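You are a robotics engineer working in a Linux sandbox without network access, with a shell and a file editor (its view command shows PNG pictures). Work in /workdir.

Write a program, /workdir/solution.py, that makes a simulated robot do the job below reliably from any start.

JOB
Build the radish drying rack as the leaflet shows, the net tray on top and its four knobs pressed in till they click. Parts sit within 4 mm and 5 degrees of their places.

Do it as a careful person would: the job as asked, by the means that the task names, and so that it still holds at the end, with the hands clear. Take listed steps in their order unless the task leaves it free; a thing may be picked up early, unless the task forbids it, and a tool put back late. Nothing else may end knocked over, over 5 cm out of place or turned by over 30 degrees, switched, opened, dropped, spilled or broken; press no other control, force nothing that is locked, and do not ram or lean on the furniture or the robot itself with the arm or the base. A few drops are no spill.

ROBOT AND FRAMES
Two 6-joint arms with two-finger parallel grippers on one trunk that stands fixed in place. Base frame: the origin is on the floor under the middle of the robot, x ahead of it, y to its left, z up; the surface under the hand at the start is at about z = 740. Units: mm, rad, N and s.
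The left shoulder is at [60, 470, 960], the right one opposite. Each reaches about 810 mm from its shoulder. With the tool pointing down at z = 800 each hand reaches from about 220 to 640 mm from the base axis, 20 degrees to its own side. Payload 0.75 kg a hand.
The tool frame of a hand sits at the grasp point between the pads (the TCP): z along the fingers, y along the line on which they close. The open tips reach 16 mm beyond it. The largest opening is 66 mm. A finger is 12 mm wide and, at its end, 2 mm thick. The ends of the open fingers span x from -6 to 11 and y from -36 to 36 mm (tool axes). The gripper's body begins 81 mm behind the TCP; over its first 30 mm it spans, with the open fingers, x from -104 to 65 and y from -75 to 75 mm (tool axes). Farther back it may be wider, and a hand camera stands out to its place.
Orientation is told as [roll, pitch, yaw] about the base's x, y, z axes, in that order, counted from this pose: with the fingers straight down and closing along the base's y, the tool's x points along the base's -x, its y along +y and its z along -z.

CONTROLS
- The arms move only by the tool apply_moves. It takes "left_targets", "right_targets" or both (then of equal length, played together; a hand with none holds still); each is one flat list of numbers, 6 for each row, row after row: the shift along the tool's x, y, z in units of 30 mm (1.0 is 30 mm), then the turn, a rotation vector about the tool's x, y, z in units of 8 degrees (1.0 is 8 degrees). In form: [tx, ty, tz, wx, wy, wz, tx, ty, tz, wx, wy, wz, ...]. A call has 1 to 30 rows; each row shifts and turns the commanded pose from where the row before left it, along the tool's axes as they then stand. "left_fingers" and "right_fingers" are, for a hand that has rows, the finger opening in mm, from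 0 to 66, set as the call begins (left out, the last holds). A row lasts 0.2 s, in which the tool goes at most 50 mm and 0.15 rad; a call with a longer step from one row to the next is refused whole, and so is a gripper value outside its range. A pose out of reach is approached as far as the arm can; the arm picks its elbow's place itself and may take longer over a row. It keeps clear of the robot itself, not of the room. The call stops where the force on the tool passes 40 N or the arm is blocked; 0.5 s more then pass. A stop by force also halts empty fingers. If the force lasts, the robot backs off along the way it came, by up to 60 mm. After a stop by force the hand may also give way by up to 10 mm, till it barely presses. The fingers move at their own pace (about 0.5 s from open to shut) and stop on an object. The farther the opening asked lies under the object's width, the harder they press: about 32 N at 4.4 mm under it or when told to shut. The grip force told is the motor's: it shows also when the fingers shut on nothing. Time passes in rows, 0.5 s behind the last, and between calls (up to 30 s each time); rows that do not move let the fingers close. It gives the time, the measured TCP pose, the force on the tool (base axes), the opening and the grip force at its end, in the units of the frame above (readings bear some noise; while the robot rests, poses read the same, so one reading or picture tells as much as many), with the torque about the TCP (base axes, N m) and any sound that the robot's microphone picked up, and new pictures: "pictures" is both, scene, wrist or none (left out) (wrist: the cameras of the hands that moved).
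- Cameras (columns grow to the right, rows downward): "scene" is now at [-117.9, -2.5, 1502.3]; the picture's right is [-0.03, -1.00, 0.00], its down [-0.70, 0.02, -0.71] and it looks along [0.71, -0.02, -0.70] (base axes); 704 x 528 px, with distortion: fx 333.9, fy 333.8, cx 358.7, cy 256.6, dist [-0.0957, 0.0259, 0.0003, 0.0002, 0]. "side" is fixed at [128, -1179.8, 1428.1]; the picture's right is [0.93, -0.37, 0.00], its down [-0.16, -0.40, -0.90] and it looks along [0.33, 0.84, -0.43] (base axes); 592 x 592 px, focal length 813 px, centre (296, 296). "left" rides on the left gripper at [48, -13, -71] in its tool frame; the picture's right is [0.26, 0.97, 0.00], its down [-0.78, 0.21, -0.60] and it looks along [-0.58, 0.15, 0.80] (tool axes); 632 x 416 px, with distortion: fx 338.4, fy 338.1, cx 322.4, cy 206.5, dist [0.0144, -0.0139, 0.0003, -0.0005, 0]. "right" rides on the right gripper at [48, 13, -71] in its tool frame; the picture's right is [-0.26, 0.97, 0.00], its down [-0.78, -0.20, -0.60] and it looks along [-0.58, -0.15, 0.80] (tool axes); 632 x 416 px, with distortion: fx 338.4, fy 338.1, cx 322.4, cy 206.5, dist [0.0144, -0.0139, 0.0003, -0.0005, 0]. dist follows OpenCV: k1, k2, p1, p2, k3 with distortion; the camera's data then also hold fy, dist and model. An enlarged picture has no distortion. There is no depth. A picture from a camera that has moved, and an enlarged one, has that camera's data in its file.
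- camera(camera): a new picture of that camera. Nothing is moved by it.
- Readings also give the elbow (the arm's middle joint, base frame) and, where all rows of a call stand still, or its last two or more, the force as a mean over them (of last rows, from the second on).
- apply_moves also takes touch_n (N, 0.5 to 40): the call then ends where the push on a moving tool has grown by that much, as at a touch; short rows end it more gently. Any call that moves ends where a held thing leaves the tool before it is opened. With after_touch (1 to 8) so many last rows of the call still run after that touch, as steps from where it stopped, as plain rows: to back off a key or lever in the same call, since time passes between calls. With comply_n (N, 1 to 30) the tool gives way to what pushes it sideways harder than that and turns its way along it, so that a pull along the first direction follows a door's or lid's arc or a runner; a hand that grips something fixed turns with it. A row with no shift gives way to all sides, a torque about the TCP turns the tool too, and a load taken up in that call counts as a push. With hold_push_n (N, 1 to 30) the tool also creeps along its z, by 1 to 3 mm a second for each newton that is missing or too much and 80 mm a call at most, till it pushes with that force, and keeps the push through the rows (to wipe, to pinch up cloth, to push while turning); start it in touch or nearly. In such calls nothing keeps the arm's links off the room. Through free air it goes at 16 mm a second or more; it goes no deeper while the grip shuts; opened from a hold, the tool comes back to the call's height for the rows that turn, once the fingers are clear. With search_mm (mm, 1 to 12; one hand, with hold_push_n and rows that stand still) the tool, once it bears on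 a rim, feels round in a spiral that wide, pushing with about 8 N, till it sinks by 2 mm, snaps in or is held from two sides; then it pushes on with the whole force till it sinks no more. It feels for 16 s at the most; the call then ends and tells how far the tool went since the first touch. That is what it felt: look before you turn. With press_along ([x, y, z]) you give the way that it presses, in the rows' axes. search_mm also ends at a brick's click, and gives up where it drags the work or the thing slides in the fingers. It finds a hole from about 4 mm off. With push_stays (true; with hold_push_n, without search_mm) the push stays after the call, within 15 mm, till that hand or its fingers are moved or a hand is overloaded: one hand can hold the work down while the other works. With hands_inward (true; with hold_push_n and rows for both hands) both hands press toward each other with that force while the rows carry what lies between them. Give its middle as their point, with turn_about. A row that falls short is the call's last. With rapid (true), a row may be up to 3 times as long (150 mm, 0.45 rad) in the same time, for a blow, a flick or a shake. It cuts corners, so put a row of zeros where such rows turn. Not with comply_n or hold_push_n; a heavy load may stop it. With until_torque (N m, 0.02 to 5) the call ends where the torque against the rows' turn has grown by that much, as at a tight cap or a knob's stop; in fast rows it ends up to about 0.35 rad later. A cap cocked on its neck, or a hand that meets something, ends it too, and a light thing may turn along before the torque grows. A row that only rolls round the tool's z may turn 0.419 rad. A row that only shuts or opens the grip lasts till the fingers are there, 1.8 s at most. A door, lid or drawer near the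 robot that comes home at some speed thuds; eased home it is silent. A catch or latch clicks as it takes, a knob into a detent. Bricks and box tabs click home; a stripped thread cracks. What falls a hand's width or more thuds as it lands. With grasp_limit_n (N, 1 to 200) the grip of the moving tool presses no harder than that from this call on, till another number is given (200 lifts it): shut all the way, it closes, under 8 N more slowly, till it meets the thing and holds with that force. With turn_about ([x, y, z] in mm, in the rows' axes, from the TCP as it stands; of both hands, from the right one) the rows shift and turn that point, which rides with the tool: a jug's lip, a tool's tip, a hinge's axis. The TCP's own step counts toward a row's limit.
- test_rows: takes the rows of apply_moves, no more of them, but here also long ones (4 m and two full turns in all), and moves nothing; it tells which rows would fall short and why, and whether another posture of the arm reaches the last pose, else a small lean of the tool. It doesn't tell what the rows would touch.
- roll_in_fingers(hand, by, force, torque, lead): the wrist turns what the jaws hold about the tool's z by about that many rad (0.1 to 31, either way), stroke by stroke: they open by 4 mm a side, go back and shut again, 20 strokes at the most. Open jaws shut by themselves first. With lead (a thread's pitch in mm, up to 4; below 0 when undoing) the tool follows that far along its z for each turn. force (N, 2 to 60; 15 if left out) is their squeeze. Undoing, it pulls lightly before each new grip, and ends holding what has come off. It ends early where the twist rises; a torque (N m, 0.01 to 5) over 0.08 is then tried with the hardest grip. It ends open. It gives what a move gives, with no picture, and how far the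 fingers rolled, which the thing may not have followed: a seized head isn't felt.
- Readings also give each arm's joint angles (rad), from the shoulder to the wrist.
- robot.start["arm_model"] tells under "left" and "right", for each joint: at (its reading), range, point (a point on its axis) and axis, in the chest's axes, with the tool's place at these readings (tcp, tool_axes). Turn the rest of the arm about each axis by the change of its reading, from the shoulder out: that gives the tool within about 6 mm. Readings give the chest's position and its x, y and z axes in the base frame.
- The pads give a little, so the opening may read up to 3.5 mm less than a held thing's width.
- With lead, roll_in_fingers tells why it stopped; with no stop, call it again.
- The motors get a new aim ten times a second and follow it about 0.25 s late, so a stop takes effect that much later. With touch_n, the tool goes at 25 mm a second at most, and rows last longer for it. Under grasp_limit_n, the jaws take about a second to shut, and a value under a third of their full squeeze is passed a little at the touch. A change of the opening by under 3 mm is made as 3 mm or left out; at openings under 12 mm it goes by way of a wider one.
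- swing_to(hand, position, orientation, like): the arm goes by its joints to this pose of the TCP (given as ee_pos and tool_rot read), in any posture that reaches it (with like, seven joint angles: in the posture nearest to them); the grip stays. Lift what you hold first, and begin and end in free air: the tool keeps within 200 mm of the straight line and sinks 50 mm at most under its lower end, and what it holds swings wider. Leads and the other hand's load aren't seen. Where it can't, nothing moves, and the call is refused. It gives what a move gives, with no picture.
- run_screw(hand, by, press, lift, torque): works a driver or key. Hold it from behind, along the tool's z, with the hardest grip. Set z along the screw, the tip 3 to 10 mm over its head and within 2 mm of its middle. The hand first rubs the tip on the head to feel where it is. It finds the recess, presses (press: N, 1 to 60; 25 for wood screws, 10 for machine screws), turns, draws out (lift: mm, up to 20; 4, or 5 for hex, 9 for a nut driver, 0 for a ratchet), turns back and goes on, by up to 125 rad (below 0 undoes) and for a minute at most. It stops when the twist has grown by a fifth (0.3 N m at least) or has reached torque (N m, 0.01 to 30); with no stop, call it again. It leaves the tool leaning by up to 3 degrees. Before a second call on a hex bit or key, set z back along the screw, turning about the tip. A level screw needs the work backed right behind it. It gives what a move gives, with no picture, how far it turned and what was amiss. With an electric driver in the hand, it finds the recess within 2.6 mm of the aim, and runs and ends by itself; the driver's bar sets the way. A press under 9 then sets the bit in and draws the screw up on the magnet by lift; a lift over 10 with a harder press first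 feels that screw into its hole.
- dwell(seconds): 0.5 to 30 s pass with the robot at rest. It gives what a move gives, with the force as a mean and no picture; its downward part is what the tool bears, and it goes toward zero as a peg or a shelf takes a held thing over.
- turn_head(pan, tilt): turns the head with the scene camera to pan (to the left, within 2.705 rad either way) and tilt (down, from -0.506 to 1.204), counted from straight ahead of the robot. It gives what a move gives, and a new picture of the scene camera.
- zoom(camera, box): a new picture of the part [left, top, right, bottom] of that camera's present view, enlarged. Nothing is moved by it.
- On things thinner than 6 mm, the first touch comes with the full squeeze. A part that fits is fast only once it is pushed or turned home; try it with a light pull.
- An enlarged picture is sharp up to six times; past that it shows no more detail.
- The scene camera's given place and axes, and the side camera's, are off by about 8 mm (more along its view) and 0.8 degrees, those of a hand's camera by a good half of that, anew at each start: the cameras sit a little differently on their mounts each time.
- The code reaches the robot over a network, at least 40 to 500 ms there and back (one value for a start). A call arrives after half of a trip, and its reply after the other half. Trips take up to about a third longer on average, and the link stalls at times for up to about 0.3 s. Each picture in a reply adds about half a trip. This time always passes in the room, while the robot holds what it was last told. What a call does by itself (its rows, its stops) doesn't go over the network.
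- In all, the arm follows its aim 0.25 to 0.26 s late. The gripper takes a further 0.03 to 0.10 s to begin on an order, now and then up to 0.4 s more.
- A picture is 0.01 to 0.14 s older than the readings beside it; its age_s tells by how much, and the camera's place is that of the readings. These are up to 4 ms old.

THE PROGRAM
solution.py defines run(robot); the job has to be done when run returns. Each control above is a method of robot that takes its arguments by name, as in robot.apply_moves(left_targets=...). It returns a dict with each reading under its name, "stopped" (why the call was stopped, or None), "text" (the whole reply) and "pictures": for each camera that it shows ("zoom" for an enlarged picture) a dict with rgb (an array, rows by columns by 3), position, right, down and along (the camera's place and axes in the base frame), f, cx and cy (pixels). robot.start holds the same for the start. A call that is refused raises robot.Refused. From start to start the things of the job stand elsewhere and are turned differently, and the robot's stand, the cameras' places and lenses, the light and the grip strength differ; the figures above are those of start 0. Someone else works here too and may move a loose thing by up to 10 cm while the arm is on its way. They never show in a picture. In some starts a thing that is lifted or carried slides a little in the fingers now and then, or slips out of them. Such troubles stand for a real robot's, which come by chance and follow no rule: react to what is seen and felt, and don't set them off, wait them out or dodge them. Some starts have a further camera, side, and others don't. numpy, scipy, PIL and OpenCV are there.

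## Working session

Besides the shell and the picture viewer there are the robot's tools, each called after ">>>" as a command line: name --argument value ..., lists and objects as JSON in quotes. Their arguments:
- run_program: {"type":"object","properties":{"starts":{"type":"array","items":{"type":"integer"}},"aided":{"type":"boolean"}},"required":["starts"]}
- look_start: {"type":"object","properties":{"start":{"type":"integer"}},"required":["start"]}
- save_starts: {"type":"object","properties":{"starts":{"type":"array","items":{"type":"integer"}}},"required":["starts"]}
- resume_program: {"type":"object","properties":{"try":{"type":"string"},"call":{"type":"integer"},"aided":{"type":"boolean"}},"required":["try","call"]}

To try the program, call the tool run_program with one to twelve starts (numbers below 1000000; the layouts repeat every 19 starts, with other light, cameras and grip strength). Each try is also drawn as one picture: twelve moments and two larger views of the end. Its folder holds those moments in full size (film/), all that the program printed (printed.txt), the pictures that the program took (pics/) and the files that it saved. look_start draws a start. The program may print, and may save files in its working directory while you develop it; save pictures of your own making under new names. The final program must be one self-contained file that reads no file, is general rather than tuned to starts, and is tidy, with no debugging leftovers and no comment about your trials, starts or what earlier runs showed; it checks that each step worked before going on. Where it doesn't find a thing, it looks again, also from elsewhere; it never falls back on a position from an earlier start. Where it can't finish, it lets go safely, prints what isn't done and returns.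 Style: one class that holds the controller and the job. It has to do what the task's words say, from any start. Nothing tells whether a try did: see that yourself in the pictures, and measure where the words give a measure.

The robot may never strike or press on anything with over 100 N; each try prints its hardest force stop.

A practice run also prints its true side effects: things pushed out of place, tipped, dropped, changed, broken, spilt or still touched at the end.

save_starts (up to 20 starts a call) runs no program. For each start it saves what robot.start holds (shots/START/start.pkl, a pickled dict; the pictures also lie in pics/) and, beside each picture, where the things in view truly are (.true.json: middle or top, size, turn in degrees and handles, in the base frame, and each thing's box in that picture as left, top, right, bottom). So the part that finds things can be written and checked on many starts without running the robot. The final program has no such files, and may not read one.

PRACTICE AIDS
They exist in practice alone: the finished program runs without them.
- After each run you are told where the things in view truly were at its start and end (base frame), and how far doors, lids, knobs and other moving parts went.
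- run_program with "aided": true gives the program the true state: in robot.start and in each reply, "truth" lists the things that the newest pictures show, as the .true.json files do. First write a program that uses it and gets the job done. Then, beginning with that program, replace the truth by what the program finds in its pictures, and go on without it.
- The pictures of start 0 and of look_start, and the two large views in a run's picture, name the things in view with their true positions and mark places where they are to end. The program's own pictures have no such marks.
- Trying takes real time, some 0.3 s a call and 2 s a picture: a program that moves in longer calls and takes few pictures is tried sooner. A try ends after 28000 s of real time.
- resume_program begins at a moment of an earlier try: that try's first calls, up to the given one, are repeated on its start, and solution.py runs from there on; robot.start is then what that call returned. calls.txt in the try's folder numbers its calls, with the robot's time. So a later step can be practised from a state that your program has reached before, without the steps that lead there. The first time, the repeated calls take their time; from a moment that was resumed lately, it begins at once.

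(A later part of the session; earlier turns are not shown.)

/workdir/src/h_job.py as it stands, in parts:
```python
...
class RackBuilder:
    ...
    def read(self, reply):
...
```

>>> run_program --starts '[88,89,90,91,92,93]' --aided true

```text
start 88: the program ran to its end; ended at 1579 s after 1072 calls; force stops 0; side effects: none; picture: runs/063_start88/film.png
truly, at the start (base frame, mm): drip tray middle [554.0, 58.0, 756.0], turned 20.0 degrees; slatted tray middle [489.0, 468.0, 756.0], turned -138.0 degrees; net tray middle [510.0, -428.0, 756.0], turned 83.0 degrees; bamboo post middle [449.0, 216.0, 785.0], turned -91.0 degrees; bamboo post middle [488.0, -159.0, 785.0], turned -105.0 degrees; bamboo post middle [497.0, 215.0, 785.0], turned -91.0 degrees; bamboo post middle [534.0, -172.0, 785.0], turned -105.0 degrees; bamboo post middle [545.0, 214.0, 785.0], turned -91.0 degrees; bamboo post middle [580.0, -185.0, 785.0], turned -105.0 degrees; bamboo post middle [593.0, 214.0, 785.0], turned -91.0 degrees; bamboo post middle [627.0, -197.0, 785.0], turned -105.0 degrees; corner knob middle [651.0, 250.0, 752.0], turned -25.0 degrees; corner knob middle [347.0, -258.0, 752.0], turned -161.0 degrees; corner knob middle [310.0, -3.0, 752.0], turned -83.0 degrees; corner knob middle [359.0, -20.0, 752.0], turned -113.0 degrees; peg board middle [511.0, -166.0, 748.0], turned -105.0 degrees
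truly, at the end (base frame, mm): drip tray middle [483.0, 14.0, 756.0], turned 74.0 degrees; slatted tray middle [483.0, 13.0, 846.0], turned 74.0 degrees; net tray middle [483.0, 13.0, 936.0], turned 74.0 degrees; bamboo post middle [578.0, 101.0, 801.0], turned -105.0 degrees; bamboo post middle [519.0, -111.0, 801.0], turned -91.0 degrees; bamboo post middle [448.0, 138.0, 801.0], turned -106.0 degrees; bamboo post middle [388.0, -74.0, 801.0], turned -90.0 degrees; bamboo post middle [578.0, 100.0, 891.0], turned -76.0 degrees; bamboo post middle [518.0, -111.0, 891.0], turned -60.0 degrees; bamboo post middle [447.0, 138.0, 891.0], turned -105.0 degrees; bamboo post middle [387.0, -75.0, 891.0], turned -76.0 degrees; corner knob middle [387.0, -74.0, 957.0], turned 164.0 degrees; corner knob middle [518.0, -111.0, 957.0], turned -90.0 degrees; corner knob middle [447.0, 137.0, 957.0], turned -152.0 degrees; corner knob middle [578.0, 100.0, 957.0], turned 74.0 degrees
The rack is built and its four knobs have clicked.
1073 calls 1578s cpu 169 | 173:the post does not go into its place | 287:the post does not go into its place | 680:the post is not where it was

start 89: the program ran to its end; ended at 1943 s after 1012 calls; force stops 0; side effects: none; picture: runs/063_start89/film.png
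truly, at the start (base frame, mm): drip tray middle [587.0, 186.0, 756.0], turned 72.0 degrees; slatted tray middle [509.0, 619.0, 756.0], turned 51.0 degrees; net tray middle [499.0, -182.0, 756.0], turned 110.0 degrees; bamboo post middle [407.0, 413.0, 785.0], turned -88.0 degrees; bamboo post middle [427.0, -1.0, 785.0], turned -90.0 degrees; bamboo post middle [455.0, 414.0, 785.0], turned -88.0 degrees; bamboo post middle [475.0, -1.0, 785.0], turned -90.0 degrees; bamboo post middle [503.0, 416.0, 785.0], turned -88.0 degrees; bamboo post middle [523.0, 0.0, 785.0], turned -90.0 degrees; bamboo post middle [551.0, 417.0, 785.0], turned -88.0 degrees; bamboo post middle [571.0, 0.0, 785.0], turned -90.0 degrees; corner knob middle [350.0, 77.0, 752.0], turned -30.0 degrees; corner knob middle [329.0, -95.0, 752.0], turned -7.0 degrees; corner knob middle [405.0, 137.0, 752.0], turned 145.0 degrees; corner knob middle [327.0, 282.0, 752.0], turned 155.0 degrees; peg board middle [451.0, -1.0, 748.0], turned -90.0 degrees
truly, at the end (base frame, mm): drip tray middle [450.0, 184.0, 756.0], turned 91.0 degrees; slatted tray middle [450.0, 184.0, 846.0], turned -88.0 degrees; net tray middle [499.0, -182.0, 756.0], turned 110.0 degrees; bamboo post middle [515.0, 296.0, 801.0], turned -179.0 degrees; bamboo post middle [521.0, 76.0, 801.0], turned -103.0 degrees; bamboo post middle [379.0, 293.0, 801.0], turned 2.0 degrees; bamboo post middle [385.0, 73.0, 801.0], turned -74.0 degrees; bamboo post middle [515.0, 296.0, 891.0], turned -103.0 degrees; bamboo post middle [456.0, -463.0, 781.0], turned -59.0 degrees; bamboo post middle [379.0, 293.0, 891.0], turned -103.0 degrees; bamboo post middle [573.0, 1.0, 785.0], turned -89.0 degrees; corner knob middle [333.0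, -182.0, 752.0], turned 90.0 degrees; corner knob middle [329.0, -95.0, 752.0], turned -7.0 degrees; corner knob middle [393.0, 694.0, 752.0], turned 90.0 degrees; corner knob middle [333.0, 740.0, 752.0], turned -90.0 degrees; peg board middle [428.0, 414.0, 748.0], turned -88.0 degrees
Not done: upper posts, net tray, knobs (the board is not where it was).
1013 calls 1943s cpu 217 | 111:the knob is not where it was | 419:the post does not go into its place | 502:the post does not go into its place | 718:the post is not where it was | 819:the post does not go into its place | 899:the post does not go into its place | 975:the post does not go into its place | 984:the board is not where it was | 993:the board is not where it was

start 90: the program ran to its end; ended at 2046 s after 1389 calls; force stops 0; side effects: none; picture: runs/063_start90/film.png
truly, at the start (base frame, mm): drip tray middle [597.0, 70.0, 756.0], turned -161.0 degrees; slatted tray middle [511.0, 414.0, 756.0], turned 4.0 degrees; net tray middle [483.0, -295.0, 756.0], turned 32.0 degrees; bamboo post middle [420.0, 271.0, 785.0], turned -91.0 degrees; bamboo post middle [436.0, -117.0, 785.0], turned -90.0 degrees; bamboo post middle [468.0, 270.0, 785.0], turned -91.0 degrees; bamboo post middle [484.0, -117.0, 785.0], turned -90.0 degrees; bamboo post middle [516.0, 269.0, 785.0], turned -91.0 degrees; bamboo post middle [532.0, -117.0, 785.0], turned -90.0 degrees; bamboo post middle [564.0, 269.0, 785.0], turned -91.0 degrees; bamboo post middle [580.0, -117.0, 785.0], turned -90.0 degrees; corner knob middle [341.0, 27.0, 752.0], turned -84.0 degrees; corner knob middle [389.0, -37.0, 752.0], turned -20.0 degrees; corner knob middle [671.0, 263.0, 752.0], turned -179.0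 degrees; corner knob middle [312.0, -51.0, 752.0], turned 130.0 degrees; peg board middle [444.0, 271.0, 748.0], turned -91.0 degrees
truly, at the end (base frame, mm): drip tray middle [443.0, 67.0, 756.0], turned -90.0 degrees; slatted tray middle [444.0, 67.0, 846.0], turned -90.0 degrees; net tray middle [444.0, 68.0, 936.0], turned -90.0 degrees; bamboo post middle [510.0, 178.0, 801.0], turned -89.0 degrees; bamboo post middle [512.0, -42.0, 801.0], turned -77.0 degrees; bamboo post middle [374.0, 177.0, 801.0], turned -120.0 degrees; bamboo post middle [376.0, -43.0, 801.0], turned -29.0 degrees; bamboo post middle [511.0, 178.0, 891.0], turned -75.0 degrees; bamboo post middle [513.0, -42.0, 891.0], turned -104.0 degrees; bamboo post middle [375.0, 177.0, 891.0], turned -105.0 degrees; bamboo post middle [377.0, -43.0, 891.0], turned 0.0 degrees; corner knob middle [511.0, 178.0, 957.0], turned 56.0 degrees; corner knob middle [513.0, -42.0, 957.0], turned -124.0 degrees; corner knob middle [375.0, 177.0, 957.0], turned 40.0 degrees; corner knob middle [377.0, -43.0, 957.0], turned -41.0 degrees
The rack is built and its four knobs have clicked.
1390 calls 2046s cpu 341 | 151:the knob cannot be set down as it is held | 401:the post does not go into its place | 560:the post does not go into its place | 768:the post is not where it was | 928:the post does not go into its place | 1322:the knob does not go into its place

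start 91: the program ran to its end; ended at 2039 s after 1381 calls; force stops 0; side effects: none; picture: runs/063_start91/film.png
truly, at the start (base frame, mm): drip tray middle [558.0, -129.0, 756.0], turned -179.0 degrees; slatted tray middle [537.0, 290.0, 756.0], turned 34.0 degrees; net tray middle [525.0, -495.0, 756.0], turned 141.0 degrees; bamboo post middle [489.0, 88.0, 785.0], turned -85.0 degrees; bamboo post middle [404.0, -269.0, 785.0], turned -94.0 degrees; bamboo post middle [537.0, 93.0, 785.0], turned -85.0 degrees; bamboo post middle [452.0, -273.0, 785.0], turned -94.0 degrees; bamboo post middle [584.0, 97.0, 785.0], turned -85.0 degrees; bamboo post middle [500.0, -276.0, 785.0], turned -94.0 degrees; bamboo post middle [632.0, 101.0, 785.0], turned -85.0 degrees; bamboo post middle [548.0, -279.0, 785.0], turned -94.0 degrees; corner knob middle [363.0, -80.0, 752.0], turned -37.0 degrees; corner knob middle [397.0, -133.0, 752.0], turned -94.0 degrees; corner knob middle [331.0, 20.0, 752.0], turned -68.0 degrees; corner knob middle [307.0, -41.0, 752.0], turned 90.0 degrees; peg board middle [428.0, -271.0, 748.0], turned -94.0 degrees
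truly, at the end (base frame, mm): drip tray middle [485.0, -89.0, 756.0], turned 104.0 degrees; slatted tray middle [485.0, -88.0, 846.0], turned -76.0 degrees; net tray middle [525.0, -495.0, 756.0], turned 141.0 degrees; bamboo post middle [525.0, 34.0, 801.0], turned 148.0 degrees; bamboo post middle [577.0, -179.0, 801.0], turned -16.0 degrees; bamboo post middle [393.0, 3.0, 801.0], turned -32.0 degrees; bamboo post middle [444.0, -211.0, 801.0], turned 13.0 degrees; bamboo post middle [525.0, 34.0, 891.0], turned -93.0 degrees; bamboo post middle [576.0, -180.0, 891.0], turned -106.0 degrees; bamboo post middle [393.0, 3.0, 891.0], turned -121.0 degrees; bamboo post middle [444.0, -211.0, 891.0], turned -90.0 degrees; corner knob middle [301.0, -158.0, 752.0], turned 89.0 degrees; corner knob middle [373.0, -695.0, 752.0], turned 89.0 degrees; corner knob middle [305.0, 164.0, 752.0], turned 89.0 degrees; corner knob middle [307.0, -41.0, 752.0], turned 90.0 degrees
Not done: upper posts, net tray, knobs (the board is not to be seen).
1382 calls 2038s cpu 317 | 137:the drip tray is not where it was | 252:the post does not go into its place | 343:the post does not go into its place | 439:the post does not go into its place | 516:the post does not go into its place | 789:the post does not go into its place | 1336:the board is not to be seen | 1345:the board is not to be seen | 1354:the board is not to be seen | 1363:the board is not to be seen | 1372:the board is not to be seen | 1381:the board is not to be seen

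start 92: the program ran to its end; ended at 1554 s after 1039 calls; force stops 0; side effects: none; picture: runs/063_start92/film.png
truly, at the start (base frame, mm): drip tray middle [519.0, 190.0, 756.0], turned 175.0 degrees; slatted tray middle [560.0, 572.0, 756.0], turned -165.0 degrees; net tray middle [450.0, -271.0, 756.0], turned 133.0 degrees; bamboo post middle [386.0, 327.0, 785.0], turned -90.0 degrees; bamboo post middle [399.0, -78.0, 785.0], turned -92.0 degrees; bamboo post middle [434.0, 327.0, 785.0], turned -90.0 degrees; bamboo post middle [447.0, -80.0, 785.0], turned -92.0 degrees; bamboo post middle [482.0, 327.0, 785.0], turned -90.0 degrees; bamboo post middle [495.0, -81.0, 785.0], turned -92.0 degrees; bamboo post middle [530.0, 327.0, 785.0], turned -90.0 degrees; bamboo post middle [542.0, -83.0, 785.0], turned -92.0 degrees; corner knob middle [257.0, 218.0, 752.0], turned 42.0 degrees; corner knob middle [532.0, 22.0, 752.0], turned -24.0 degrees; corner knob middle [625.0, 344.0, 752.0], turned -64.0 degrees; corner knob middle [302.0, 103.0, 752.0], turned -167.0 degrees; peg board middle [423.0, -79.0, 748.0], turned -92.0 degrees
truly, at the end (base frame, mm): drip tray middle [464.0, 98.0, 756.0], turned 90.0 degrees; slatted tray middle [463.0, 98.0, 846.0], turned 90.0 degrees; net tray middle [463.0, 98.0, 936.0], turned 90.0 degrees; bamboo post middle [532.0, 208.0, 801.0], turned -90.0 degrees; bamboo post middle [532.0, -12.0, 801.0], turned -90.0 degrees; bamboo post middle [396.0, 208.0, 801.0], turned -104.0 degrees; bamboo post middle [396.0, -12.0, 801.0], turned -60.0 degrees; bamboo post middle [532.0, 208.0, 891.0], turned -150.0 degrees; bamboo post middle [531.0, -12.0, 891.0], turned -164.0 degrees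; bamboo post middle [396.0, 208.0, 891.0], turned -120.0 degrees; bamboo post middle [395.0, -12.0, 891.0], turned -75.0 degrees; corner knob middle [531.0, 208.0, 957.0], turned 100.0 degrees; corner knob middle [531.0, -12.0, 957.0], turned -102.0 degrees; corner knob middle [395.0, -12.0, 957.0], turned 165.0 degrees; corner knob middle [395.0, 208.0, 957.0], turned 103.0 degrees; peg board middle [410.0, 328.0, 748.0], turned -91.0 degrees
The rack is built and its four knobs have clicked.
1040 calls 1554s cpu 283 | 111:the knob slipped out of the left hand | 573:the post is not where it was | 716:the post is not where it was

start 93: the program ran to its end; ended at 1956 s after 1397 calls; force stops 0; side effects: none; picture: runs/063_start93/film.png
truly, at the start (base frame, mm): drip tray middle [535.0, -41.0, 756.0], turned 81.0 degrees; slatted tray middle [505.0, 354.0, 756.0], turned 129.0 degrees; net tray middle [525.0, -495.0, 756.0], turned -41.0 degrees; bamboo post middle [468.0, 132.0, 785.0], turned -89.0 degrees; bamboo post middle [494.0, -230.0, 785.0], turned -89.0 degrees; bamboo post middle [516.0, 133.0, 785.0], turned -89.0 degrees; bamboo post middle [542.0, -230.0, 785.0], turned -89.0 degrees; bamboo post middle [564.0, 133.0, 785.0], turned -89.0 degrees; bamboo post middle [590.0, -229.0, 785.0], turned -89.0 degrees; bamboo post middle [612.0, 134.0, 785.0], turned -89.0 degrees; bamboo post middle [638.0, -228.0, 785.0], turned -89.0 degrees; corner knob middle [309.0, 127.0, 752.0], turned -77.0 degrees; corner knob middle [338.0, 31.0, 752.0], turned -176.0 degrees; corner knob middle [317.0, -47.0, 752.0], turned 23.0 degrees; corner knob middle [347.0, -322.0, 752.0], turned 90.0 degrees; peg board middle [518.0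, -230.0, 748.0], turned -89.0 degrees
truly, at the end (base frame, mm): drip tray middle [450.0, -51.0, 756.0], turned 87.0 degrees; slatted tray middle [450.0, -51.0, 846.0], turned 87.0 degrees; net tray middle [450.0, -51.0, 936.0], turned 87.0 degrees; bamboo post middle [523.0, 55.0, 801.0], turned -122.0 degrees; bamboo post middle [513.0, -164.0, 801.0], turned -21.0 degrees; bamboo post middle [387.0, 62.0, 801.0], turned -101.0 degrees; bamboo post middle [377.0, -158.0, 801.0], turned -122.0 degrees; bamboo post middle [523.0, 55.0, 891.0], turned -100.0 degrees; bamboo post middle [513.0, -164.0, 891.0], turned -108.0 degrees; bamboo post middle [387.0, 62.0, 891.0], turned -119.0 degrees; bamboo post middle [377.0, -158.0, 891.0], turned -32.0 degrees; corner knob middle [376.0, -158.0, 957.0], turned 149.0 degrees; corner knob middle [387.0, 62.0, 957.0], turned 56.0 degrees; corner knob middle [523.0, 55.0, 957.0], turned 91.0 degrees; corner knob middle [512.0, -164.0, 957.0], turned -93.0 degrees
The rack is built and its four knobs have clicked.
1398 calls 1955s cpu 196 | 275:the post does not go into its place | 678:the post does not go into its place | 884:the post is not where it was | 1229:the knob does not go into its place | 1329:the knob does not go into its place
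```

```bash
cd /workdir; for d in runs/063*; do echo $d; grep -E "STROKE|HEARD (thud|crack)" $d/dbg.txt | sed -E 's/\[([0-9]+) [0-9]+s\] +/\1 /; s/STROKE went//; s/ sway / s/g' | cut -c1-110; done; cat > my/g1.py <<'E'
import sys,glob,re,collections
import numpy as np
for D in sorted(glob.glob(f'/workdir/runs/{sys.argv[1]}*')):
    kind=None;C=collections.Counter();L=open(D+'/dbg.txt').read().splitlines()
    for i,l in enumerate(L):
        m=re.search(r'MOVE (post|knob|\w+ tray)',l)
        if m: kind=m.group(1).split()[-1]
        if ' lower ' in l:
            v=np.array(l.split()[4:10],float);ok='True' in l
            why='ok' if ok else ('tilt' if np.hypot(v[3],v[4])>dict(post=.9,knob=2,tray=1.5)[kind] else 'side')+('@13' if v[2]>11.4 else '@in')
            C[kind+' '+why]+=1
    print(D[-8:],dict(sorted(C.items())))
E
python my/g1.py 063
```

```text
runs/063_start88
198  1.3 -0.9 -5.6 F -0.6 0.7 3.0 t2 z801 s -> t0 z801 s
352  -0.7 -0.3 -13.3 F -0.4 -0.5 3.8 t0 z801 s0 -> t0 z801 s0
405  -1.9 -1.2 -16.2 F -1.2 -1.0 2.7 t0 z801 s00 -> t0 z801 s00
438  0.4 -0.1 -13.0 F -0.6 -0.8 4.1 t4 z802 s000 -> t0 z801 s000
538  0.1 -0.2 -11.3 F 1.1 -0.7 1.9 t1 z891 s0000 -> t0 z891 s0000
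572  -0.5 0.4 -14.4 F -0.9 0.8 4.0 t0 z891 s00000 -> t0 z891 s00000
625  0.0 -0.1 -10.4 F 0.5 0.0 4.0 t1 z891 s000000 -> t0 z891 s000000
677  0.4 0.4 -10.5 F 1.0 1.1 3.8 t1 z891 s0000000 -> t0 z891 s0000000
runs/063_start89
225  -0.1 0.6 -11.3 F 1.9 -0.6 3.1 t0 z801 s -> t1 z801 s
316  -0.1 0.0 -12.2 F -0.3 0.0 3.8 t0 z801 s0 -> t0 z801 s0
546  0.2 0.1 -10.0 F 0.2 0.6 3.8 t0 z801 s00 -> t0 z801 s00
603  0.1 -0.1 -11.2 F 1.3 0.1 3.1 t1 z801 s00 -> t0 z801 s00
680  0.4 -0.0 -10.1 F 1.3 -0.4 4.0 t0 z891 s0000 -> t0 z891 s0000
715  -0.1 -0.0 -12.0 F 0.0 -0.1 3.9 t0 z891 s0000 -> t0 z891 s0000
runs/063_start90
220  0.6 -0.8 -9.2 F 0.3 0.4 3.7 t0 z801 s -> t0 z801 s
293  -1.1 0.6 -13.1 F 0.2 -0.4 3.2 t0 z801 s0 -> t0 z801 s0
476  0.2 0.6 -7.9 F 0.6 1.0 3.2 t1 z801 s00 -> t0 z801 s00
613  -0.5 -0.7 -13.0 F 0.6 -0.6 3.7 t0 z801 s000 -> t0 z801 s000
734  -0.3 -0.3 -9.0 F 0.6 -0.2 3.2 t0 z891 s00 -> t0 z891 s00
765  -0.3 -0.2 -11.7 F -0.2 -0.7 4.3 t0 z891 s00000 -> t0 z891 s00000
831  0.6 0.3 -7.6 F 3.7 2.8 2.8 t0 z891 s000 -> t0 z891 s000
976  0.4 0.5 -9.4 F 0.3 0.0 3.3 t0 z891 s00000 -> t0 z891 s00000
runs/063_start91
596  -0.1 -0.3 -12.4 F 0.0 -1.2 2.8 t1 z785 s -> t0 z785 s
687  -1.7 0.5 -14.2 F -2.7 2.1 0.8 t0 z801 s -> t0 z801 s
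887  0.0 0.2 -10.3 F 0.1 -0.5 2.5 t0 z801 s0 -> t0 z801 s0
972  0.4 0.2 -10.8 F -0.4 0.1 2.7 t1 z801 s00 -> t0 z801 s00
1052  -0.3 0.3 -12.7 F 0.2 -0.5 2.1 t0 z801 s000 -> t0 z801 s000
1155  -0.2 0.5 -9.5 F 1.6 -1.2 3.1 t0 z891 s0000 -> t0 z891 s0000
1231  0.5 -0.3 -9.7 F 0.6 -0.9 2.8 t3 z892 s00000 -> t0 z891 s00000
1266  -1.1 -0.6 -10.0 F 1.6 1.5 3.0 t0 z891 s000000 -> t0 z891 s000000
1323  0.4 0.0 -12.0 F 0.2 -0.3 4.2 t0 z891 s0000000 -> t0 z891 s0000000
runs/063_start92
228  -0.5 0.1 -12.2 F 0.6 0.0 2.5 t0 z801 s -> t0 z801 s
303  0.0 -0.3 -13.4 F 0.8 -0.6 4.4 t0 z801 s0 -> t0 z801 s0
379  0.3 0.4 -6.7 F 0.8 -1.2 2.4 t3 z801 s00 -> t1 z801 s00
413  -0.4 0.2 -12.6 F 1.3 0.0 3.0 t1 z801 s000 -> t0 z801 s000
524  -0.6 0.7 -12.8 F -0.3 1.0 3.2 t1 z891 s0000 -> t1 z891 s0000
570  0.1 0.5 -12.5 F 1.2 0.2 3.7 t0 z891 s00000 -> t0 z891 s00000
655  0.4 0.4 -7.6 F -1.0 0.1 2.9 t1 z891 s000000 -> t0 z891 s000000
713  -0.0 0.3 -11.1 F 0.3 0.6 3.6 t1 z891 s0000000 -> t0 z891 s0000000
runs/063_start93
152  0.3 0.1 -9.4 F 1.1 0.4 2.8 t1 z801 s -> t0 z801 s
185  0.6 0.1 -11.8 F 0.2 0.0 2.7 t1 z801 s0 -> t0 z801 s0
340  0.1 0.4 -11.1 F 0.2 0.4 3.4 t1 z801 s00 -> t0 z801 s00
431  0.0 0.2 -12.7 F -0.9 1.8 3.0 t1 z801 s000 -> t0 z801 s000
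582  -0.2 0.0 -7.7 F 0.4 0.8 2.4 t1 z891 s0000 -> t1 z891 s0000
750  0.3 0.0 -11.6 F 0.4 -0.1 3.0 t0 z891 s00000 -> t0 z891 s00000
825  0.3 0.2 -10.9 F -0.6 -0.1 2.9 t0 z891 s000000 -> t0 z891 s000000
881  0.1 -0.3 -13.3 F -0.7 0.2 3.0 t1 z891 s0000000 -> t0 z891 s0000000
_start88 {'knob ok': 5, 'knob side@in': 9, 'post ok': 8, 'post side@13': 9, 'post side@in': 7, 'post tilt@13': 3, 'post tilt@in': 2, 'tray ok': 2}
_start89 {'knob ok': 3, 'post ok': 7, 'post side@13': 16, 'post side@in': 13, 'post tilt@13': 7, 'post tilt@in': 4, 'tray ok': 1}
_start90 {'knob ok': 8, 'knob side@in': 10, 'post ok': 8, 'post side@13': 18, 'post side@in': 5, 'post tilt@13': 9, 'post tilt@in': 3, 'tray ok': 2}
_start91 {'knob ok': 3, 'post ok': 9, 'post side@13': 24, 'post side@in': 13, 'post tilt@13': 16, 'post tilt@in': 3, 'tray ok': 1, 'tray side@in': 1}
_start92 {'knob ok': 8, 'knob side@13': 1, 'knob side@in': 3, 'post ok': 8, 'post side@13': 8, 'post side@in': 4, 'post tilt@13': 2, 'post tilt@in': 2, 'tray ok': 2, 'tray tilt@13': 1}
_start93 {'knob ok': 6, 'knob side@in': 16, 'post ok': 8, 'post side@13': 16, 'post side@in': 5, 'post tilt@13': 7, 'post tilt@in': 2, 'tray ok': 2, 'tray side@13': 1, 'tray side@in': 1, 'tray tilt@in': 1}
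```

```bash
cd /workdir && cp -r src src2 2>/dev/null; wc -l src/*.py && cat src/0_head.py && ls my dev runs | head -150
```

```text
   19 src/0_head.py
  105 src/a_geometry.py
  125 src/b_shapes.py
  243 src/c_vision.py
  135 src/d_parts.py
  206 src/dd_search.py
  169 src/e_arms.py
   80 src/f_room.py
  184 src/g_plans.py
  718 src/h_job.py
 1984 total
"""Builds the radish drying rack: drip tray, posts, slatted tray, posts, net tray, knobs.

The parts are found by fitting their shapes to the edges in the pictures. Lengths are in mm,
angles in rad unless a name or a note says degrees.
"""

import contextlib
import itertools
from types import SimpleNamespace

import cv2
import numpy as np
from scipy.optimize import least_squares
from scipy.spatial import ConvexHull, KDTree
from scipy.spatial.transform import Rotation

TABLE_Z = 740.0


dev:
base.py
c1.py
c2.py
cfg5.py
cfg6.py
d1.py
d2.py
d3.py
d4.py
dbg.py
e1.py
e2.py
e3.py
e4.py
e5.py
e6.py
hist.py
j1.py
j2.py
j3.py
j4.py
jl.py
ld.py
ld2.py
lib.py
raw.py
rawlib.py
relook.py
replay.py
res.py
snap.py
sub.py
t1.py
t2.py
t3.py
t4.py
t5.py
t6.py
t7.py
t8.py
vis.py
w.py
x1.py
x2.py

my:
a.png
b.png
c.png
c1.py
col.py
ed1.py
err2.pkl
g.png
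g1.py
i1.py
i2.py
j1.py
k1.py
kfit.py
l1.py
l2.py
l3.py
l4.py
l5.py
l6.py
l7.py
l8.py
m.png
mont0.png
mont1.png
mount2.pkl
p1.py
p2.py
p3.py
p4.py
p5.py
plan_0.png
plan_1.png
plan_10.png
plan_11.png
plan_12.png
plan_13.png
plan_14.png
plan_15.png
plan_16.png
plan_17.png
plan_18.png
plan_2.png
plan_3.png
plan_4.png
plan_5.png
plan_6.png
plan_7.png
plan_8.png
plan_9.png
q1.py
r1.py
r1a.txt
r1b.txt
s1.py
s2.py
s3.py
s4.py
state_010_start2_137.pkl
state_016_start2_25.pkl
sv_021_start1.jpg
sv_021_start3.jpg
t1.py
t2.py
t5.py
tmp
v1.py
views2.pkl
w1.py
w2.py
w3.py

runs:
002_start0
003_start0
004_start2
005_start2
006_start2
007_start2
008_start2
009_start2
010_start2
011_start2
012_start2
013_start2
014_start2
015_start10
016_start2
017_start2
018_start2
019_start2
020_start2
021_start1
021_start3
022_start19
022_start20
022_start21
022_start22
022_start23
022_start24
022_start25
022_start26
022_start27
```

```bash
cd /workdir && sed -n 1,420p src/h_job.py
```

```text
# ---------------------------------------------------------------- the job

STEPS = [("drip tray", "drip tray"), ("lower posts", "post"), ("slatted tray", "slatted tray"),
         ("upper posts", "post"), ("net tray", "net tray"), ("knobs", "knob")]  # name, kind of part
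PATIENCE = 5  # troubles in a row
WORKTOP = [(x, y, TABLE_Z) for x in (190, 800) for y in (-760, 760)] + [(600, 0, 1000)]
SITES = [pose((x, y, TABLE_Z), about_z(turn)) for x in range(440, 561, 20) for y in range(-260, 261, 15)
         for turn in np.radians(np.arange(0, 180, 15))]
LOOKOUTS = [(520, 330, -1.4), (330, 200, -0.3), (330, 420, 0.3), (560, 260, -0.7)]  # x, y, heading on the left side
TRAY_LOOKOUTS = [(20, 190, 0, 0, 0), (-110, 150, 0, 28, 0), (-20, 170, 0, 15, 80), (0, 190, 0, 30, 160),
                 (-20, 170, 0, 15, -80), (-40, 170, 1.3, 25, 0), (-40, 170, -1.3, 25, 0)]  # ahead, up, turn, tilt, roll
RESISTANCE = 6.5  # N; a larger upward force tells that the hand or its load rests on something
TOUCH = 3.6  # N; on the way down, so much more than the load's weight tells that it has met something
SLIDING = 2.3  # N; the lightest grip slides along a post
CAUTION = np.array([0.08, 0.08, 0.02])
LEANS = {"post": 0.9, "knob": 2.0} | dict.fromkeys(TRAYS, 1.5)  # degrees; let go leaning more, a part may jump out
FRESH_HOLD = spread(2, 2)  # how well it is known where a part lies in the fingers that have just shut on it
KNOB_PROUD = 2.3  # a knob that has not clicked stands this much above its seat


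class RackBuilder:
    """Drives both arms and builds the rack. A step that goes wrong raises RuntimeError."""

    def __init__(self, robot):
        self.robot = robot
        self.arms = [make_arm("left"), make_arm("right")]
        self.head, self.head_picture = frame(np.eye(4)), None
        self.lens = frame(np.eye(4), self.head)
        self.things, self.fence, self.table = [], np.zeros((0, 3)), None
        self.awkward, self.clicked, self.snapped = [], set(), False
        self.site, self.surveyed, self.calibrated = None, False, False
        self.step, self.setbacks = 0, 0
        self.read(robot.start)
        for arm in self.arms:
            arm.aim = arm.q.copy()

    # ------------------------------------------------------------ moving

    def read(self, reply):
        heard = str(reply.get("heard", ""))
        self.snapped |= "snap" in heard
        self.surveyed &= "thud" not in heard
        for arm in self.arms:
            turn = Rotation.from_euler("xyz", reply[f"{arm.name}_tool_rot"]).as_matrix() @ TOOL_DOWN
            arm.q = backward(pose(reply[f"{arm.name}_ee_pos"] - arm.shoulder, turn))
            arm.width = reply[f"{arm.name}_gripper_width"]
            arm.force = np.array(reply.get(f"{arm.name}_mean force", reply[f"{arm.name}_ft_force"]))
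            arm.hand.T = hand_pose(arm, arm.q)
            for side, finger in zip((-1, 1), arm.fingers):
                finger.T = pose((0, side * arm.width / 2, 0))

    def send(self, arm, aims, opening=None, **options):
        """Takes the commanded pose through these joint aims."""
        aims = [q for a, b in zip([arm.aim] + aims, aims) for q in joint_line(a, b, 48, eased=False)]
        if opening is not None:
            options[f"{arm.name}_fingers"] = opening
        for first in range(0, len(aims), 30):
            batch = aims[first:first + 30]
            options[f"{arm.name}_targets"] = rows_between([arm.aim] + batch).ravel().tolist()
            reply = self.robot.apply_moves(**options)
            self.read(reply)
            halted = reply["stopped"] or "out of reach" in reply["text"]
            arm.aim = arm.q.copy() if halted else batch[-1]
            if halted:
                arm.way, arm.sag = np.zeros(6), np.zeros(6)
            if arm.held and arm.width < WIDTHS[arm.held.kind] / 2:
                self.things.remove(arm.held)
                lost, arm.held = arm.held, None
                raise RuntimeError(f"the {lost.kind} slipped out of the {arm.name} hand")
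            if halted:
                raise RuntimeError(f"the {arm.name} arm stopped: {reply['stopped'] or 'out of reach'}")
        return reply

    def drive(self, arm, path, **options):
        """Moves the joints along a path through free air, each aimed ahead by its friction."""
        q, aims = arm.q, []
        for goal in path:
            arm.way = np.where(np.abs(goal - q) > 1e-4, np.sign(goal - q), arm.way)
            q = goal
            aims.append(aim_for(arm, q))
        self.send(arm, aims, **options)
        arm.sag += 0.5 * (q - arm.q)

    def slide(self, arm, point, goal, step=5.0, height_weight=1.0, caution=0.004):
        """Takes a point of the hand straight to goal. The command only shifts, as small turns get lost."""
        start, first = carry(arm.hand.T, point), arm.q
        q, aims = arm.q, [arm.aim]
        count = int(np.linalg.norm(goal - start) / step) + 1
        for place in np.linspace(start, goal, count + 1)[1:]:
            aim = backward(shifted(forward(aims[-1]), shift_for(arm, q, arm.way, point, place, height_weight, caution)))
            if aim is None:
                raise RuntimeError(f"the {arm.name} arm cannot reach")
            aim = aims[-1] + wrap(aim - aims[-1])
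            moved, arm.way = give_way(arm.way, aim - aims[-1], friction(arm, q))
            q = q + moved
            aims.append(aim)
        self.send(arm, aims[1:])
        unforeseen = (np.abs(q - first) < 1e-4) & (np.abs(arm.q - first) > 0.002)
        arm.way = np.where(unforeseen, np.sign(arm.q - first), arm.way)

    def settle(self, arm, point, goal, height=1.5, tries=5):
        """Brings a point of the hand onto goal, in height to within height; gives how far it stays above."""
        for _ in range(tries):
            miss = goal - carry(arm.hand.T, point)
            if np.hypot(*miss[:2]) < 0.7 and abs(miss[2]) < height or miss[2] < 0 and arm.force[2] > RESISTANCE:
                break
            self.slide(arm, point, goal, 12, 0.7 / height)
        return (carry(arm.hand.T, point) - goal)[2]

    def lift(self, arm, point, by):
        """Raises a point of the hand straight up, the first part of the way with care."""
        start = carry(arm.hand.T, point)
        for height in (5, 11, by, by):
            if carry(arm.hand.T, point)[2] < start[2] + height - 3:
                self.slide(arm, point, start + height * UP, 4)

    def square_up(self, arm, T, tolerance):
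        """Turns the hand to T, first a little aside so that the last turn is large enough to be followed."""
        for _ in range(4):
            miss = rotation_vector(T[:3, :3] @ arm.hand.T[:3, :3].T)
            if np.linalg.norm(miss / np.radians(tolerance)) < 1:
                break
            goal = self.reach(arm, T)
            arm.sag += arm.aim - aim_for(arm, arm.q)
            self.drive(arm, [goal + (0, -0.004, 0, 0, 0.03, 0), goal])

    def reach(self, arm, T):
        q = joints_for(arm, T)
        if q is None:
            raise RuntimeError(f"the {arm.name} arm cannot reach")
        return q

    def points(self, *left_out):
        return obstacles([thing for thing in self.things if thing not in left_out], self.fence)

    def travel(self, arm, T, **options):
        """Takes the hand to T, clear of everything."""
        arm.slack = np.eye(4)
        path = route(arm, self.reach(arm, T), self.points(arm.held))
        if path is None:
            raise RuntimeError(f"there is no free way for the {arm.name} arm")
        self.drive(arm, path, **options)

    def visit(self, arm, T):
        """Takes the empty hand to a lookout; tells whether there was room for it."""
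        q = joints_for(arm, T, 0.05)
        if q is None or clearance(arm, q, self.points(), 66) < SAFE_GAP + 5:
            return False
        self.travel(arm, T, opening=66)
        return True

    def set_fingers(self, arm, opening):
        self.send(arm, [arm.aim] * 2, opening=opening, **({} if opening else {"grasp_limit_n": 200}))

    def park(self, *arms):
        """Takes the arms out of each other's way and out of the head's view."""
        for arm in arms:
            T = pose((330, 640 * arm.side, 1060), leaning(0.56 * arm.side, 0))
            if arm.held:
                T = hand_pose(arm, raised(arm, np.r_[0.56 * arm.side, arm.q[1:]], 1060, 0))
            if np.linalg.norm(place_of(arm.hand) - T[:3, 3]) < 40:
                continue
            if route(arm, self.reach(arm, T), self.points(arm.held)) is None:
                self.drive(arm, joint_line(arm.q, raised(arm, arm.q, place_of(arm.hand)[2] + 70, 0), 15))
            self.travel(arm, T)

    def make_way(self, arm):
        self.park(*(other for other in self.arms if other is not arm))

    # ------------------------------------------------------------ seeing

    def hand_view(self, arm):
        return make_view(self.send(arm, [arm.aim], pictures="wrist")["pictures"][arm.name], arm.camera)

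    def head_view(self, points, lens):
        """A sharp view of the region round the points, put together from enlarged pictures."""
        picture = self.head_picture
        local = carry(inverse(self.head.T), points)
        pixels = picture["f"] * local[:, :2] / local[:, 2:] + (picture["cx"], picture["cy"])
        (left, top), (right, bottom) = np.clip([pixels.min(0) - 6, pixels.max(0) + 6], 0, picture["rgb"].shape[1::-1])
        cuts = np.linspace(left, right, int(0.7 * (right - left) / (bottom - top)) + 2)
        boxes = [(max(left, a - 4), top, min(right, b + 4), bottom) for a, b in zip(cuts, cuts[1:])]
        tiles = [self.robot.zoom(camera="scene", box=[int(v) for v in box])["pictures"]["zoom"] for box in boxes]
        return make_view(stitch(tiles), lens)

    def turn_head(self, pan):
        self.head_picture = self.robot.turn_head(pan=pan, tilt=0.85)["pictures"]["scene"]
        self.head.T = camera_pose(self.head_picture)

    def calibrate_head(self):
        """Finds how the scene camera sits on its mount from the trays, which lie flat and are of known size."""
        self.turn_head(0.0)
        self.lens.T = np.eye(4)
        view, trays = balance(self.head_view(WORKTOP, self.lens)), []
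        table = table_cells(view)[1]
        for kind in TRAYS[::-1]:
            tray = part(kind, seek_tray(view, trays, table, kind, 0))
            if agreement(fit([view], [tray], [(tray, spread(6, (1, 1, 3)))])[0])[0] > 0.55:
                trays.append(part(kind, pose((*tray.T[:2, 3], TABLE_Z), about_z(bearing(tray.T[:, 0])))))
        for _ in range(2):
            fit([view], trays, [(self.lens, spread(8, 0.8))] + [(t, leeway(t, 15, 3)) for t in trays], search=False)

    def missing(self, kind):
        return COUNTS[kind] - len(of_kind(self.things, kind))

    def gather(self, view, hands):
        """Adds the posts and knobs that lie about in a view, as far as any are missing."""
        for kind in ("knob", "post"):
            for _ in range(self.missing(kind)):
                self.things += find_stray(view, self.things + hands, self.table, kind)

    def survey(self):
        """Finds all parts anew, and what else stands on the table."""
        self.park(*self.arms)
        held = [arm.held for arm in self.arms if arm.held]
        for pan in (0.0, 0.15, -0.15):
            self.turn_head(pan)
            view = balance(self.head_view(WORKTOP, self.lens))
            bare, table = table_cells(view)
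            things = find_kit(view, table, [kind for kind in TRAYS if not of_kind(held, kind)])
            lacking = [kind for kind in TRAYS + ["board"] if len(of_kind(things + held, kind)) < COUNTS[kind]]
            if not lacking:
                break
        else:
            raise RuntimeError(f"the {lacking[0]} is not to be seen")
        foreign = clutter(view, things, bare)
        self.things, self.table, self.fence = things + held, table & ~foreign, fence_round(foreign)
        self.gather(view, [])
        if not held:
            self.search_closely()
        self.awkward = [thing for thing in of_kind(self.things, "post", "knob") if thing.parent is None]
        self.surveyed = True

    def search_closely(self):
        """Looks with the hand cameras, from several sides, for posts and knobs that the head cannot see."""
        for arm, (x, y, heading) in itertools.product(self.arms, LOOKOUTS):
            if self.calibrated and (self.missing("post") > 0 or self.missing("knob") > 0):
                self.make_way(arm)
                if self.visit(arm, pose((x, y * arm.side, 1050), leaning(heading * arm.side, 0))):
                    view = self.hand_view(arm)
                    fit([view], self.things + arm.fingers, [(arm.hand, spread(3, 0.6))], wanted=self.things)
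                    self.gather(balance(view), arm.fingers)

    def calibrate_arm(self, arm, tray):
        """Finds where the camera sits on the hand, and the arm's errors, from pictures of a tray."""
        arm.sightings, arm.errors = [], np.zeros(18)
        heading = bearing(place_of(tray) - arm.shoulder)
        near = max(0.0, np.linalg.norm((place_of(tray) - arm.shoulder)[:2]) - 500)
        for ahead, height, turn, tilt, roll in TRAY_LOOKOUTS:
            place = place_of(tray) + about_z(heading) @ (ahead - near, 0, height)
            if not self.visit(arm, pose(place, leaning(heading + turn, tilt, roll))):
                continue
            view = self.hand_view(arm)
            if not arm.sightings:
                for doubt in (spread((3, 3, 6), 0.4), spread(1, 0.3)):
                    fit([view], arm.fingers, [(arm.camera, doubt)])
            doubt = spread(*((14, 3.5), (8, 2.5), (5, 1.5))[min(len(arm.sightings), 2)])
            groups, left = fit([view], self.things + arm.fingers, [(arm.hand, doubt)], wanted=self.things)
            share, count = agreement(groups)
            if share > 0.7 and count > 60:
                arm.sightings.append((arm.q, arm.hand.T, left[0] + spread(0.5, 0.12)))
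                learn_errors(arm)
            arm.hand.T = hand_pose(arm, arm.q)

    def calibrate(self):
        """Calibrates the head, then each arm over its nearest tray; again if that was moved meanwhile."""
        self.park(*self.arms)
        self.calibrate_head()
        self.survey()
        arms = self.arms
        for _ in range(3):
            trays = [min(of_kind(self.things, *TRAYS), key=lambda t: np.linalg.norm(place_of(t) - arm.shoulder))
                     for arm in arms]
            for arm, tray in zip(arms, trays):
                self.make_way(arm)
                self.calibrate_arm(arm, tray)
            self.survey()
            arms = [arm for arm, tray in zip(arms, trays) if len(arm.sightings) < 4
                    or np.linalg.norm(place_of(of_kind(self.things, tray.kind)[0]) - place_of(tray)) > 3]
            if not arms:
                self.calibrated = True
                return self.search_closely()
        raise RuntimeError(f"the {arms[0].name} arm could not be calibrated")

    def check_hold(self, arm, view):
        """Sees how the load sits in the fingers; it may have slid or turned between them."""
        thing, hold, results = arm.held, arm.held.T, []
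        for handicap, doubt in ((0, thing.doubt), (0.05, FRESH_HOLD), (0.1, spread((7, 1.5, 7), (2, 12, 2)))):
            thing.parent, thing.T = frame(np.eye(4), arm.hand), hold
            groups, left = fit([view], self.things + arm.fingers, [(thing.parent, doubt)], wanted=[thing])
            attach(thing, arm.hand)
            results.append((agreement(groups)[0] - handicap, thing.T, left[0] + spread(0.2, 0.2)))
        _, thing.T, thing.doubt = max(results, key=lambda result: result[0])

    def look(self, arm, target, play=1.0):
        """Corrects from fresh pictures where the hand, its load and a target are; play scales the target's own doubt."""
        views = [self.hand_view(arm)]
        if arm.held:
            self.check_hold(arm, views[0])
        if target is None:
            return
        root = lineage(target)[-1]
        group = family(self.things, root)
        wanted, free = list(group), [(arm.hand, spread(1.5, 0.4)), (root, leeway(root, 5, 2))]
        if target is not root:
            free.append((target, play * spread((0.6, 0.6, 0.4), (0.4, 0.4, 0.3) if target.kind in TRAYS else (1.5, 1.5, 0))))
        if arm.held and arm.held.kind in TRAYS:
            lens = frame(np.eye(4), self.lens)
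            views.append(self.head_view(skins([target, arm.held]), lens))
            wanted.append(arm.held)
            free += [(lens, spread(2, 0.1)), (arm.held, spread(0.5, 0.3))]
        groups, _ = fit(views, self.things + arm.fingers + [arm.body], free, wanted)
        if agreement(groups, group)[0] < 0.5 or agreement(groups, [target])[0] < 0.4:
            raise RuntimeError(f"the {target.kind} is not where it was")
        arm.slack = inverse(modelled_pose(arm, arm.q, arm.errors)) @ arm.hand.T

    # ------------------------------------------------------------ handling

    def plan(self, thing, goal):
        for arm in self.arms:
            arm.slack = np.eye(4)
        points = self.points(thing)
        return best_move(takings(self.arms, thing, points), goal, points, min(1.0, 0.4 * self.setbacks))

    def seize(self, arm, thing, hold):
        """Grips a thing so that it has the pose hold in the hand."""
        self.travel(arm, world(thing) @ inverse(hold) @ pose(-BACK_OFF * UP), opening=opening_for(part(thing.kind, hold)))
        self.look(arm, thing)
        T = world(thing) @ inverse(hold)
        self.square_up(arm, T @ pose((5 - BACK_OFF) * UP), 1.2)
        self.slide(arm, TCP, carry(T, -20 * UP), 10)
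        self.slide(arm, TCP, T[:3, 3] + 2 * UP, 7)
        self.settle(arm, TCP, T[:3, 3], 1.0, 3)
        self.set_fingers(arm, 0)
        if not -3.5 < arm.width - WIDTHS[thing.kind] < 1.5 + 11 * abs(hold[1, 2]):
            raise RuntimeError(f"the {arm.name} hand did not get hold of the {thing.kind}")
        thing.origin, thing.doubt, arm.held, self.snapped = world(thing), FRESH_HOLD, thing, False
        self.awkward = [other for other in self.awkward if other is not thing]
        attach(thing, arm.hand)

    def release(self, arm, seat, T):
        """Lets go of the load, which then has the pose T in the frame of seat, and draws the hand back."""
        thing, arm.held = arm.held, None
        if thing:
            opening, thing.parent, thing.T = opening_for(thing), seat, T
            self.set_fingers(arm, opening)
            self.slide(arm, TCP, carry(arm.hand.T, -BACK_OFF * UP), 10)

    def glide(self, arm, point, goal, heights, slant):
        """Lowers a point of the hand by these heights above goal till it bears on something; gives where it is from goal.

        It steers by slant times its drop at the most, for joints that turn back make the hand jump.
        """
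        limit = TOUCH - WEIGHTS[arm.held.kind]
        for height in heights:
            here = carry(arm.hand.T, point)
            aside, drop = (goal - here) * (1, 1, 0), here[2] - goal[2] - height
            if drop > 0.5:
                aside = unit(aside) * min(np.linalg.norm(aside), slant * drop)
                self.slide(arm, point, here + aside - drop * UP, 12, 0.5, CAUTION * (1 if slant else 10))
            if arm.force[2] > limit:
                self.send(arm, [arm.aim] * 4)
            if arm.force[2] > limit:
                break
        return carry(arm.hand.T, point) - goal

    def bear(self, arm, force):
        """Bears down on what the hand has met; the command shifts as the soft joints give, so the hand stays put."""
        motion = jacobian(arm.q)[:3]
        shift = -force * motion @ (motion[2] / STIFFNESS)
        self.send(arm, [backward(shifted(forward(arm.aim), share * shift)) for share in (0.3, 0.65, 1)])

    def lower(self, arm, seat, goal, lean):
        """Brings the load gently down to goal in the seat's frame; tells whether it sits there within lean degrees."""
        thing = arm.held

        def target(height):
            return shifted(world(frame(goal, seat)), height * UP)

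        def ends(height):
            return carry(thing.T, foot(thing)), carry(target(height), foot(thing))

        def in_line(miss, within):
            return np.hypot(*miss[:2]) < within and angle_between(world(thing)[:3, 2], target(0)[:3, 2]) < lean

        self.settle(arm, *ends(HOVER), 4.0, 2)
        self.square_up(arm, target(HOVER) @ inverse(thing.T), (0.5, 0.5, 0.25) if thing.kind in TRAYS else 0.5)
        self.slide(arm, *ends(20), 4)
        if seat is None:
            self.glide(arm, *ends(0), (15, 10, 6, 3, 1, -1, -3), 0.4)
            return True
        self.glide(arm, *ends(0), (18, 16.5), 0.6)
        self.look(arm, seat)
        if not in_line(self.glide(arm, *ends(0), (15.5, 14.3, 13), 0.6), 0.75 * lean):
            return False
        miss = self.glide(arm, *ends(0), (10.5, 8, 5.3), 0)
        if not in_line(miss, 1.3 * lean) or miss[2] > 7:
            return False
        if thing.kind == "post":
            self.send(arm, [arm.aim] * 2, grasp_limit_n=1)
        if self.glide(arm, *ends(0), (2.6, 0.5), 0)[2] > 2.3 and thing.kind != "post":
            return False
        self.bear(arm, SLIDING if thing.kind == "post" else WEIGHTS[thing.kind] + 0.5)
        if thing.kind == "post":
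            self.stroke(arm)
        return True

    def stroke(self, arm):
        """Slides a light grip down a post that stands in its socket, which seats it and sets it upright."""
        points, grip = self.points(arm.held), carry(arm.held.T, 35 * UP)
        for length in (13, 9, 6, 3):
            lowest = self.reach(arm, shifted(arm.hand.T, -(length + 3) * UP))
            if clearance(arm, lowest, points, opening_for(arm.held)) > 2:
                break
        self.slide(arm, grip, carry(arm.hand.T, grip) - length * UP, 1.5, 0.5, 10 * CAUTION)

    def draw_out(self, arm, seat, goal):
        """Lifts the load straight up till it is clear of its seat."""
        if arm.held:
            height = (world(arm.held) - world(frame(goal, seat)))[2, 3]
```

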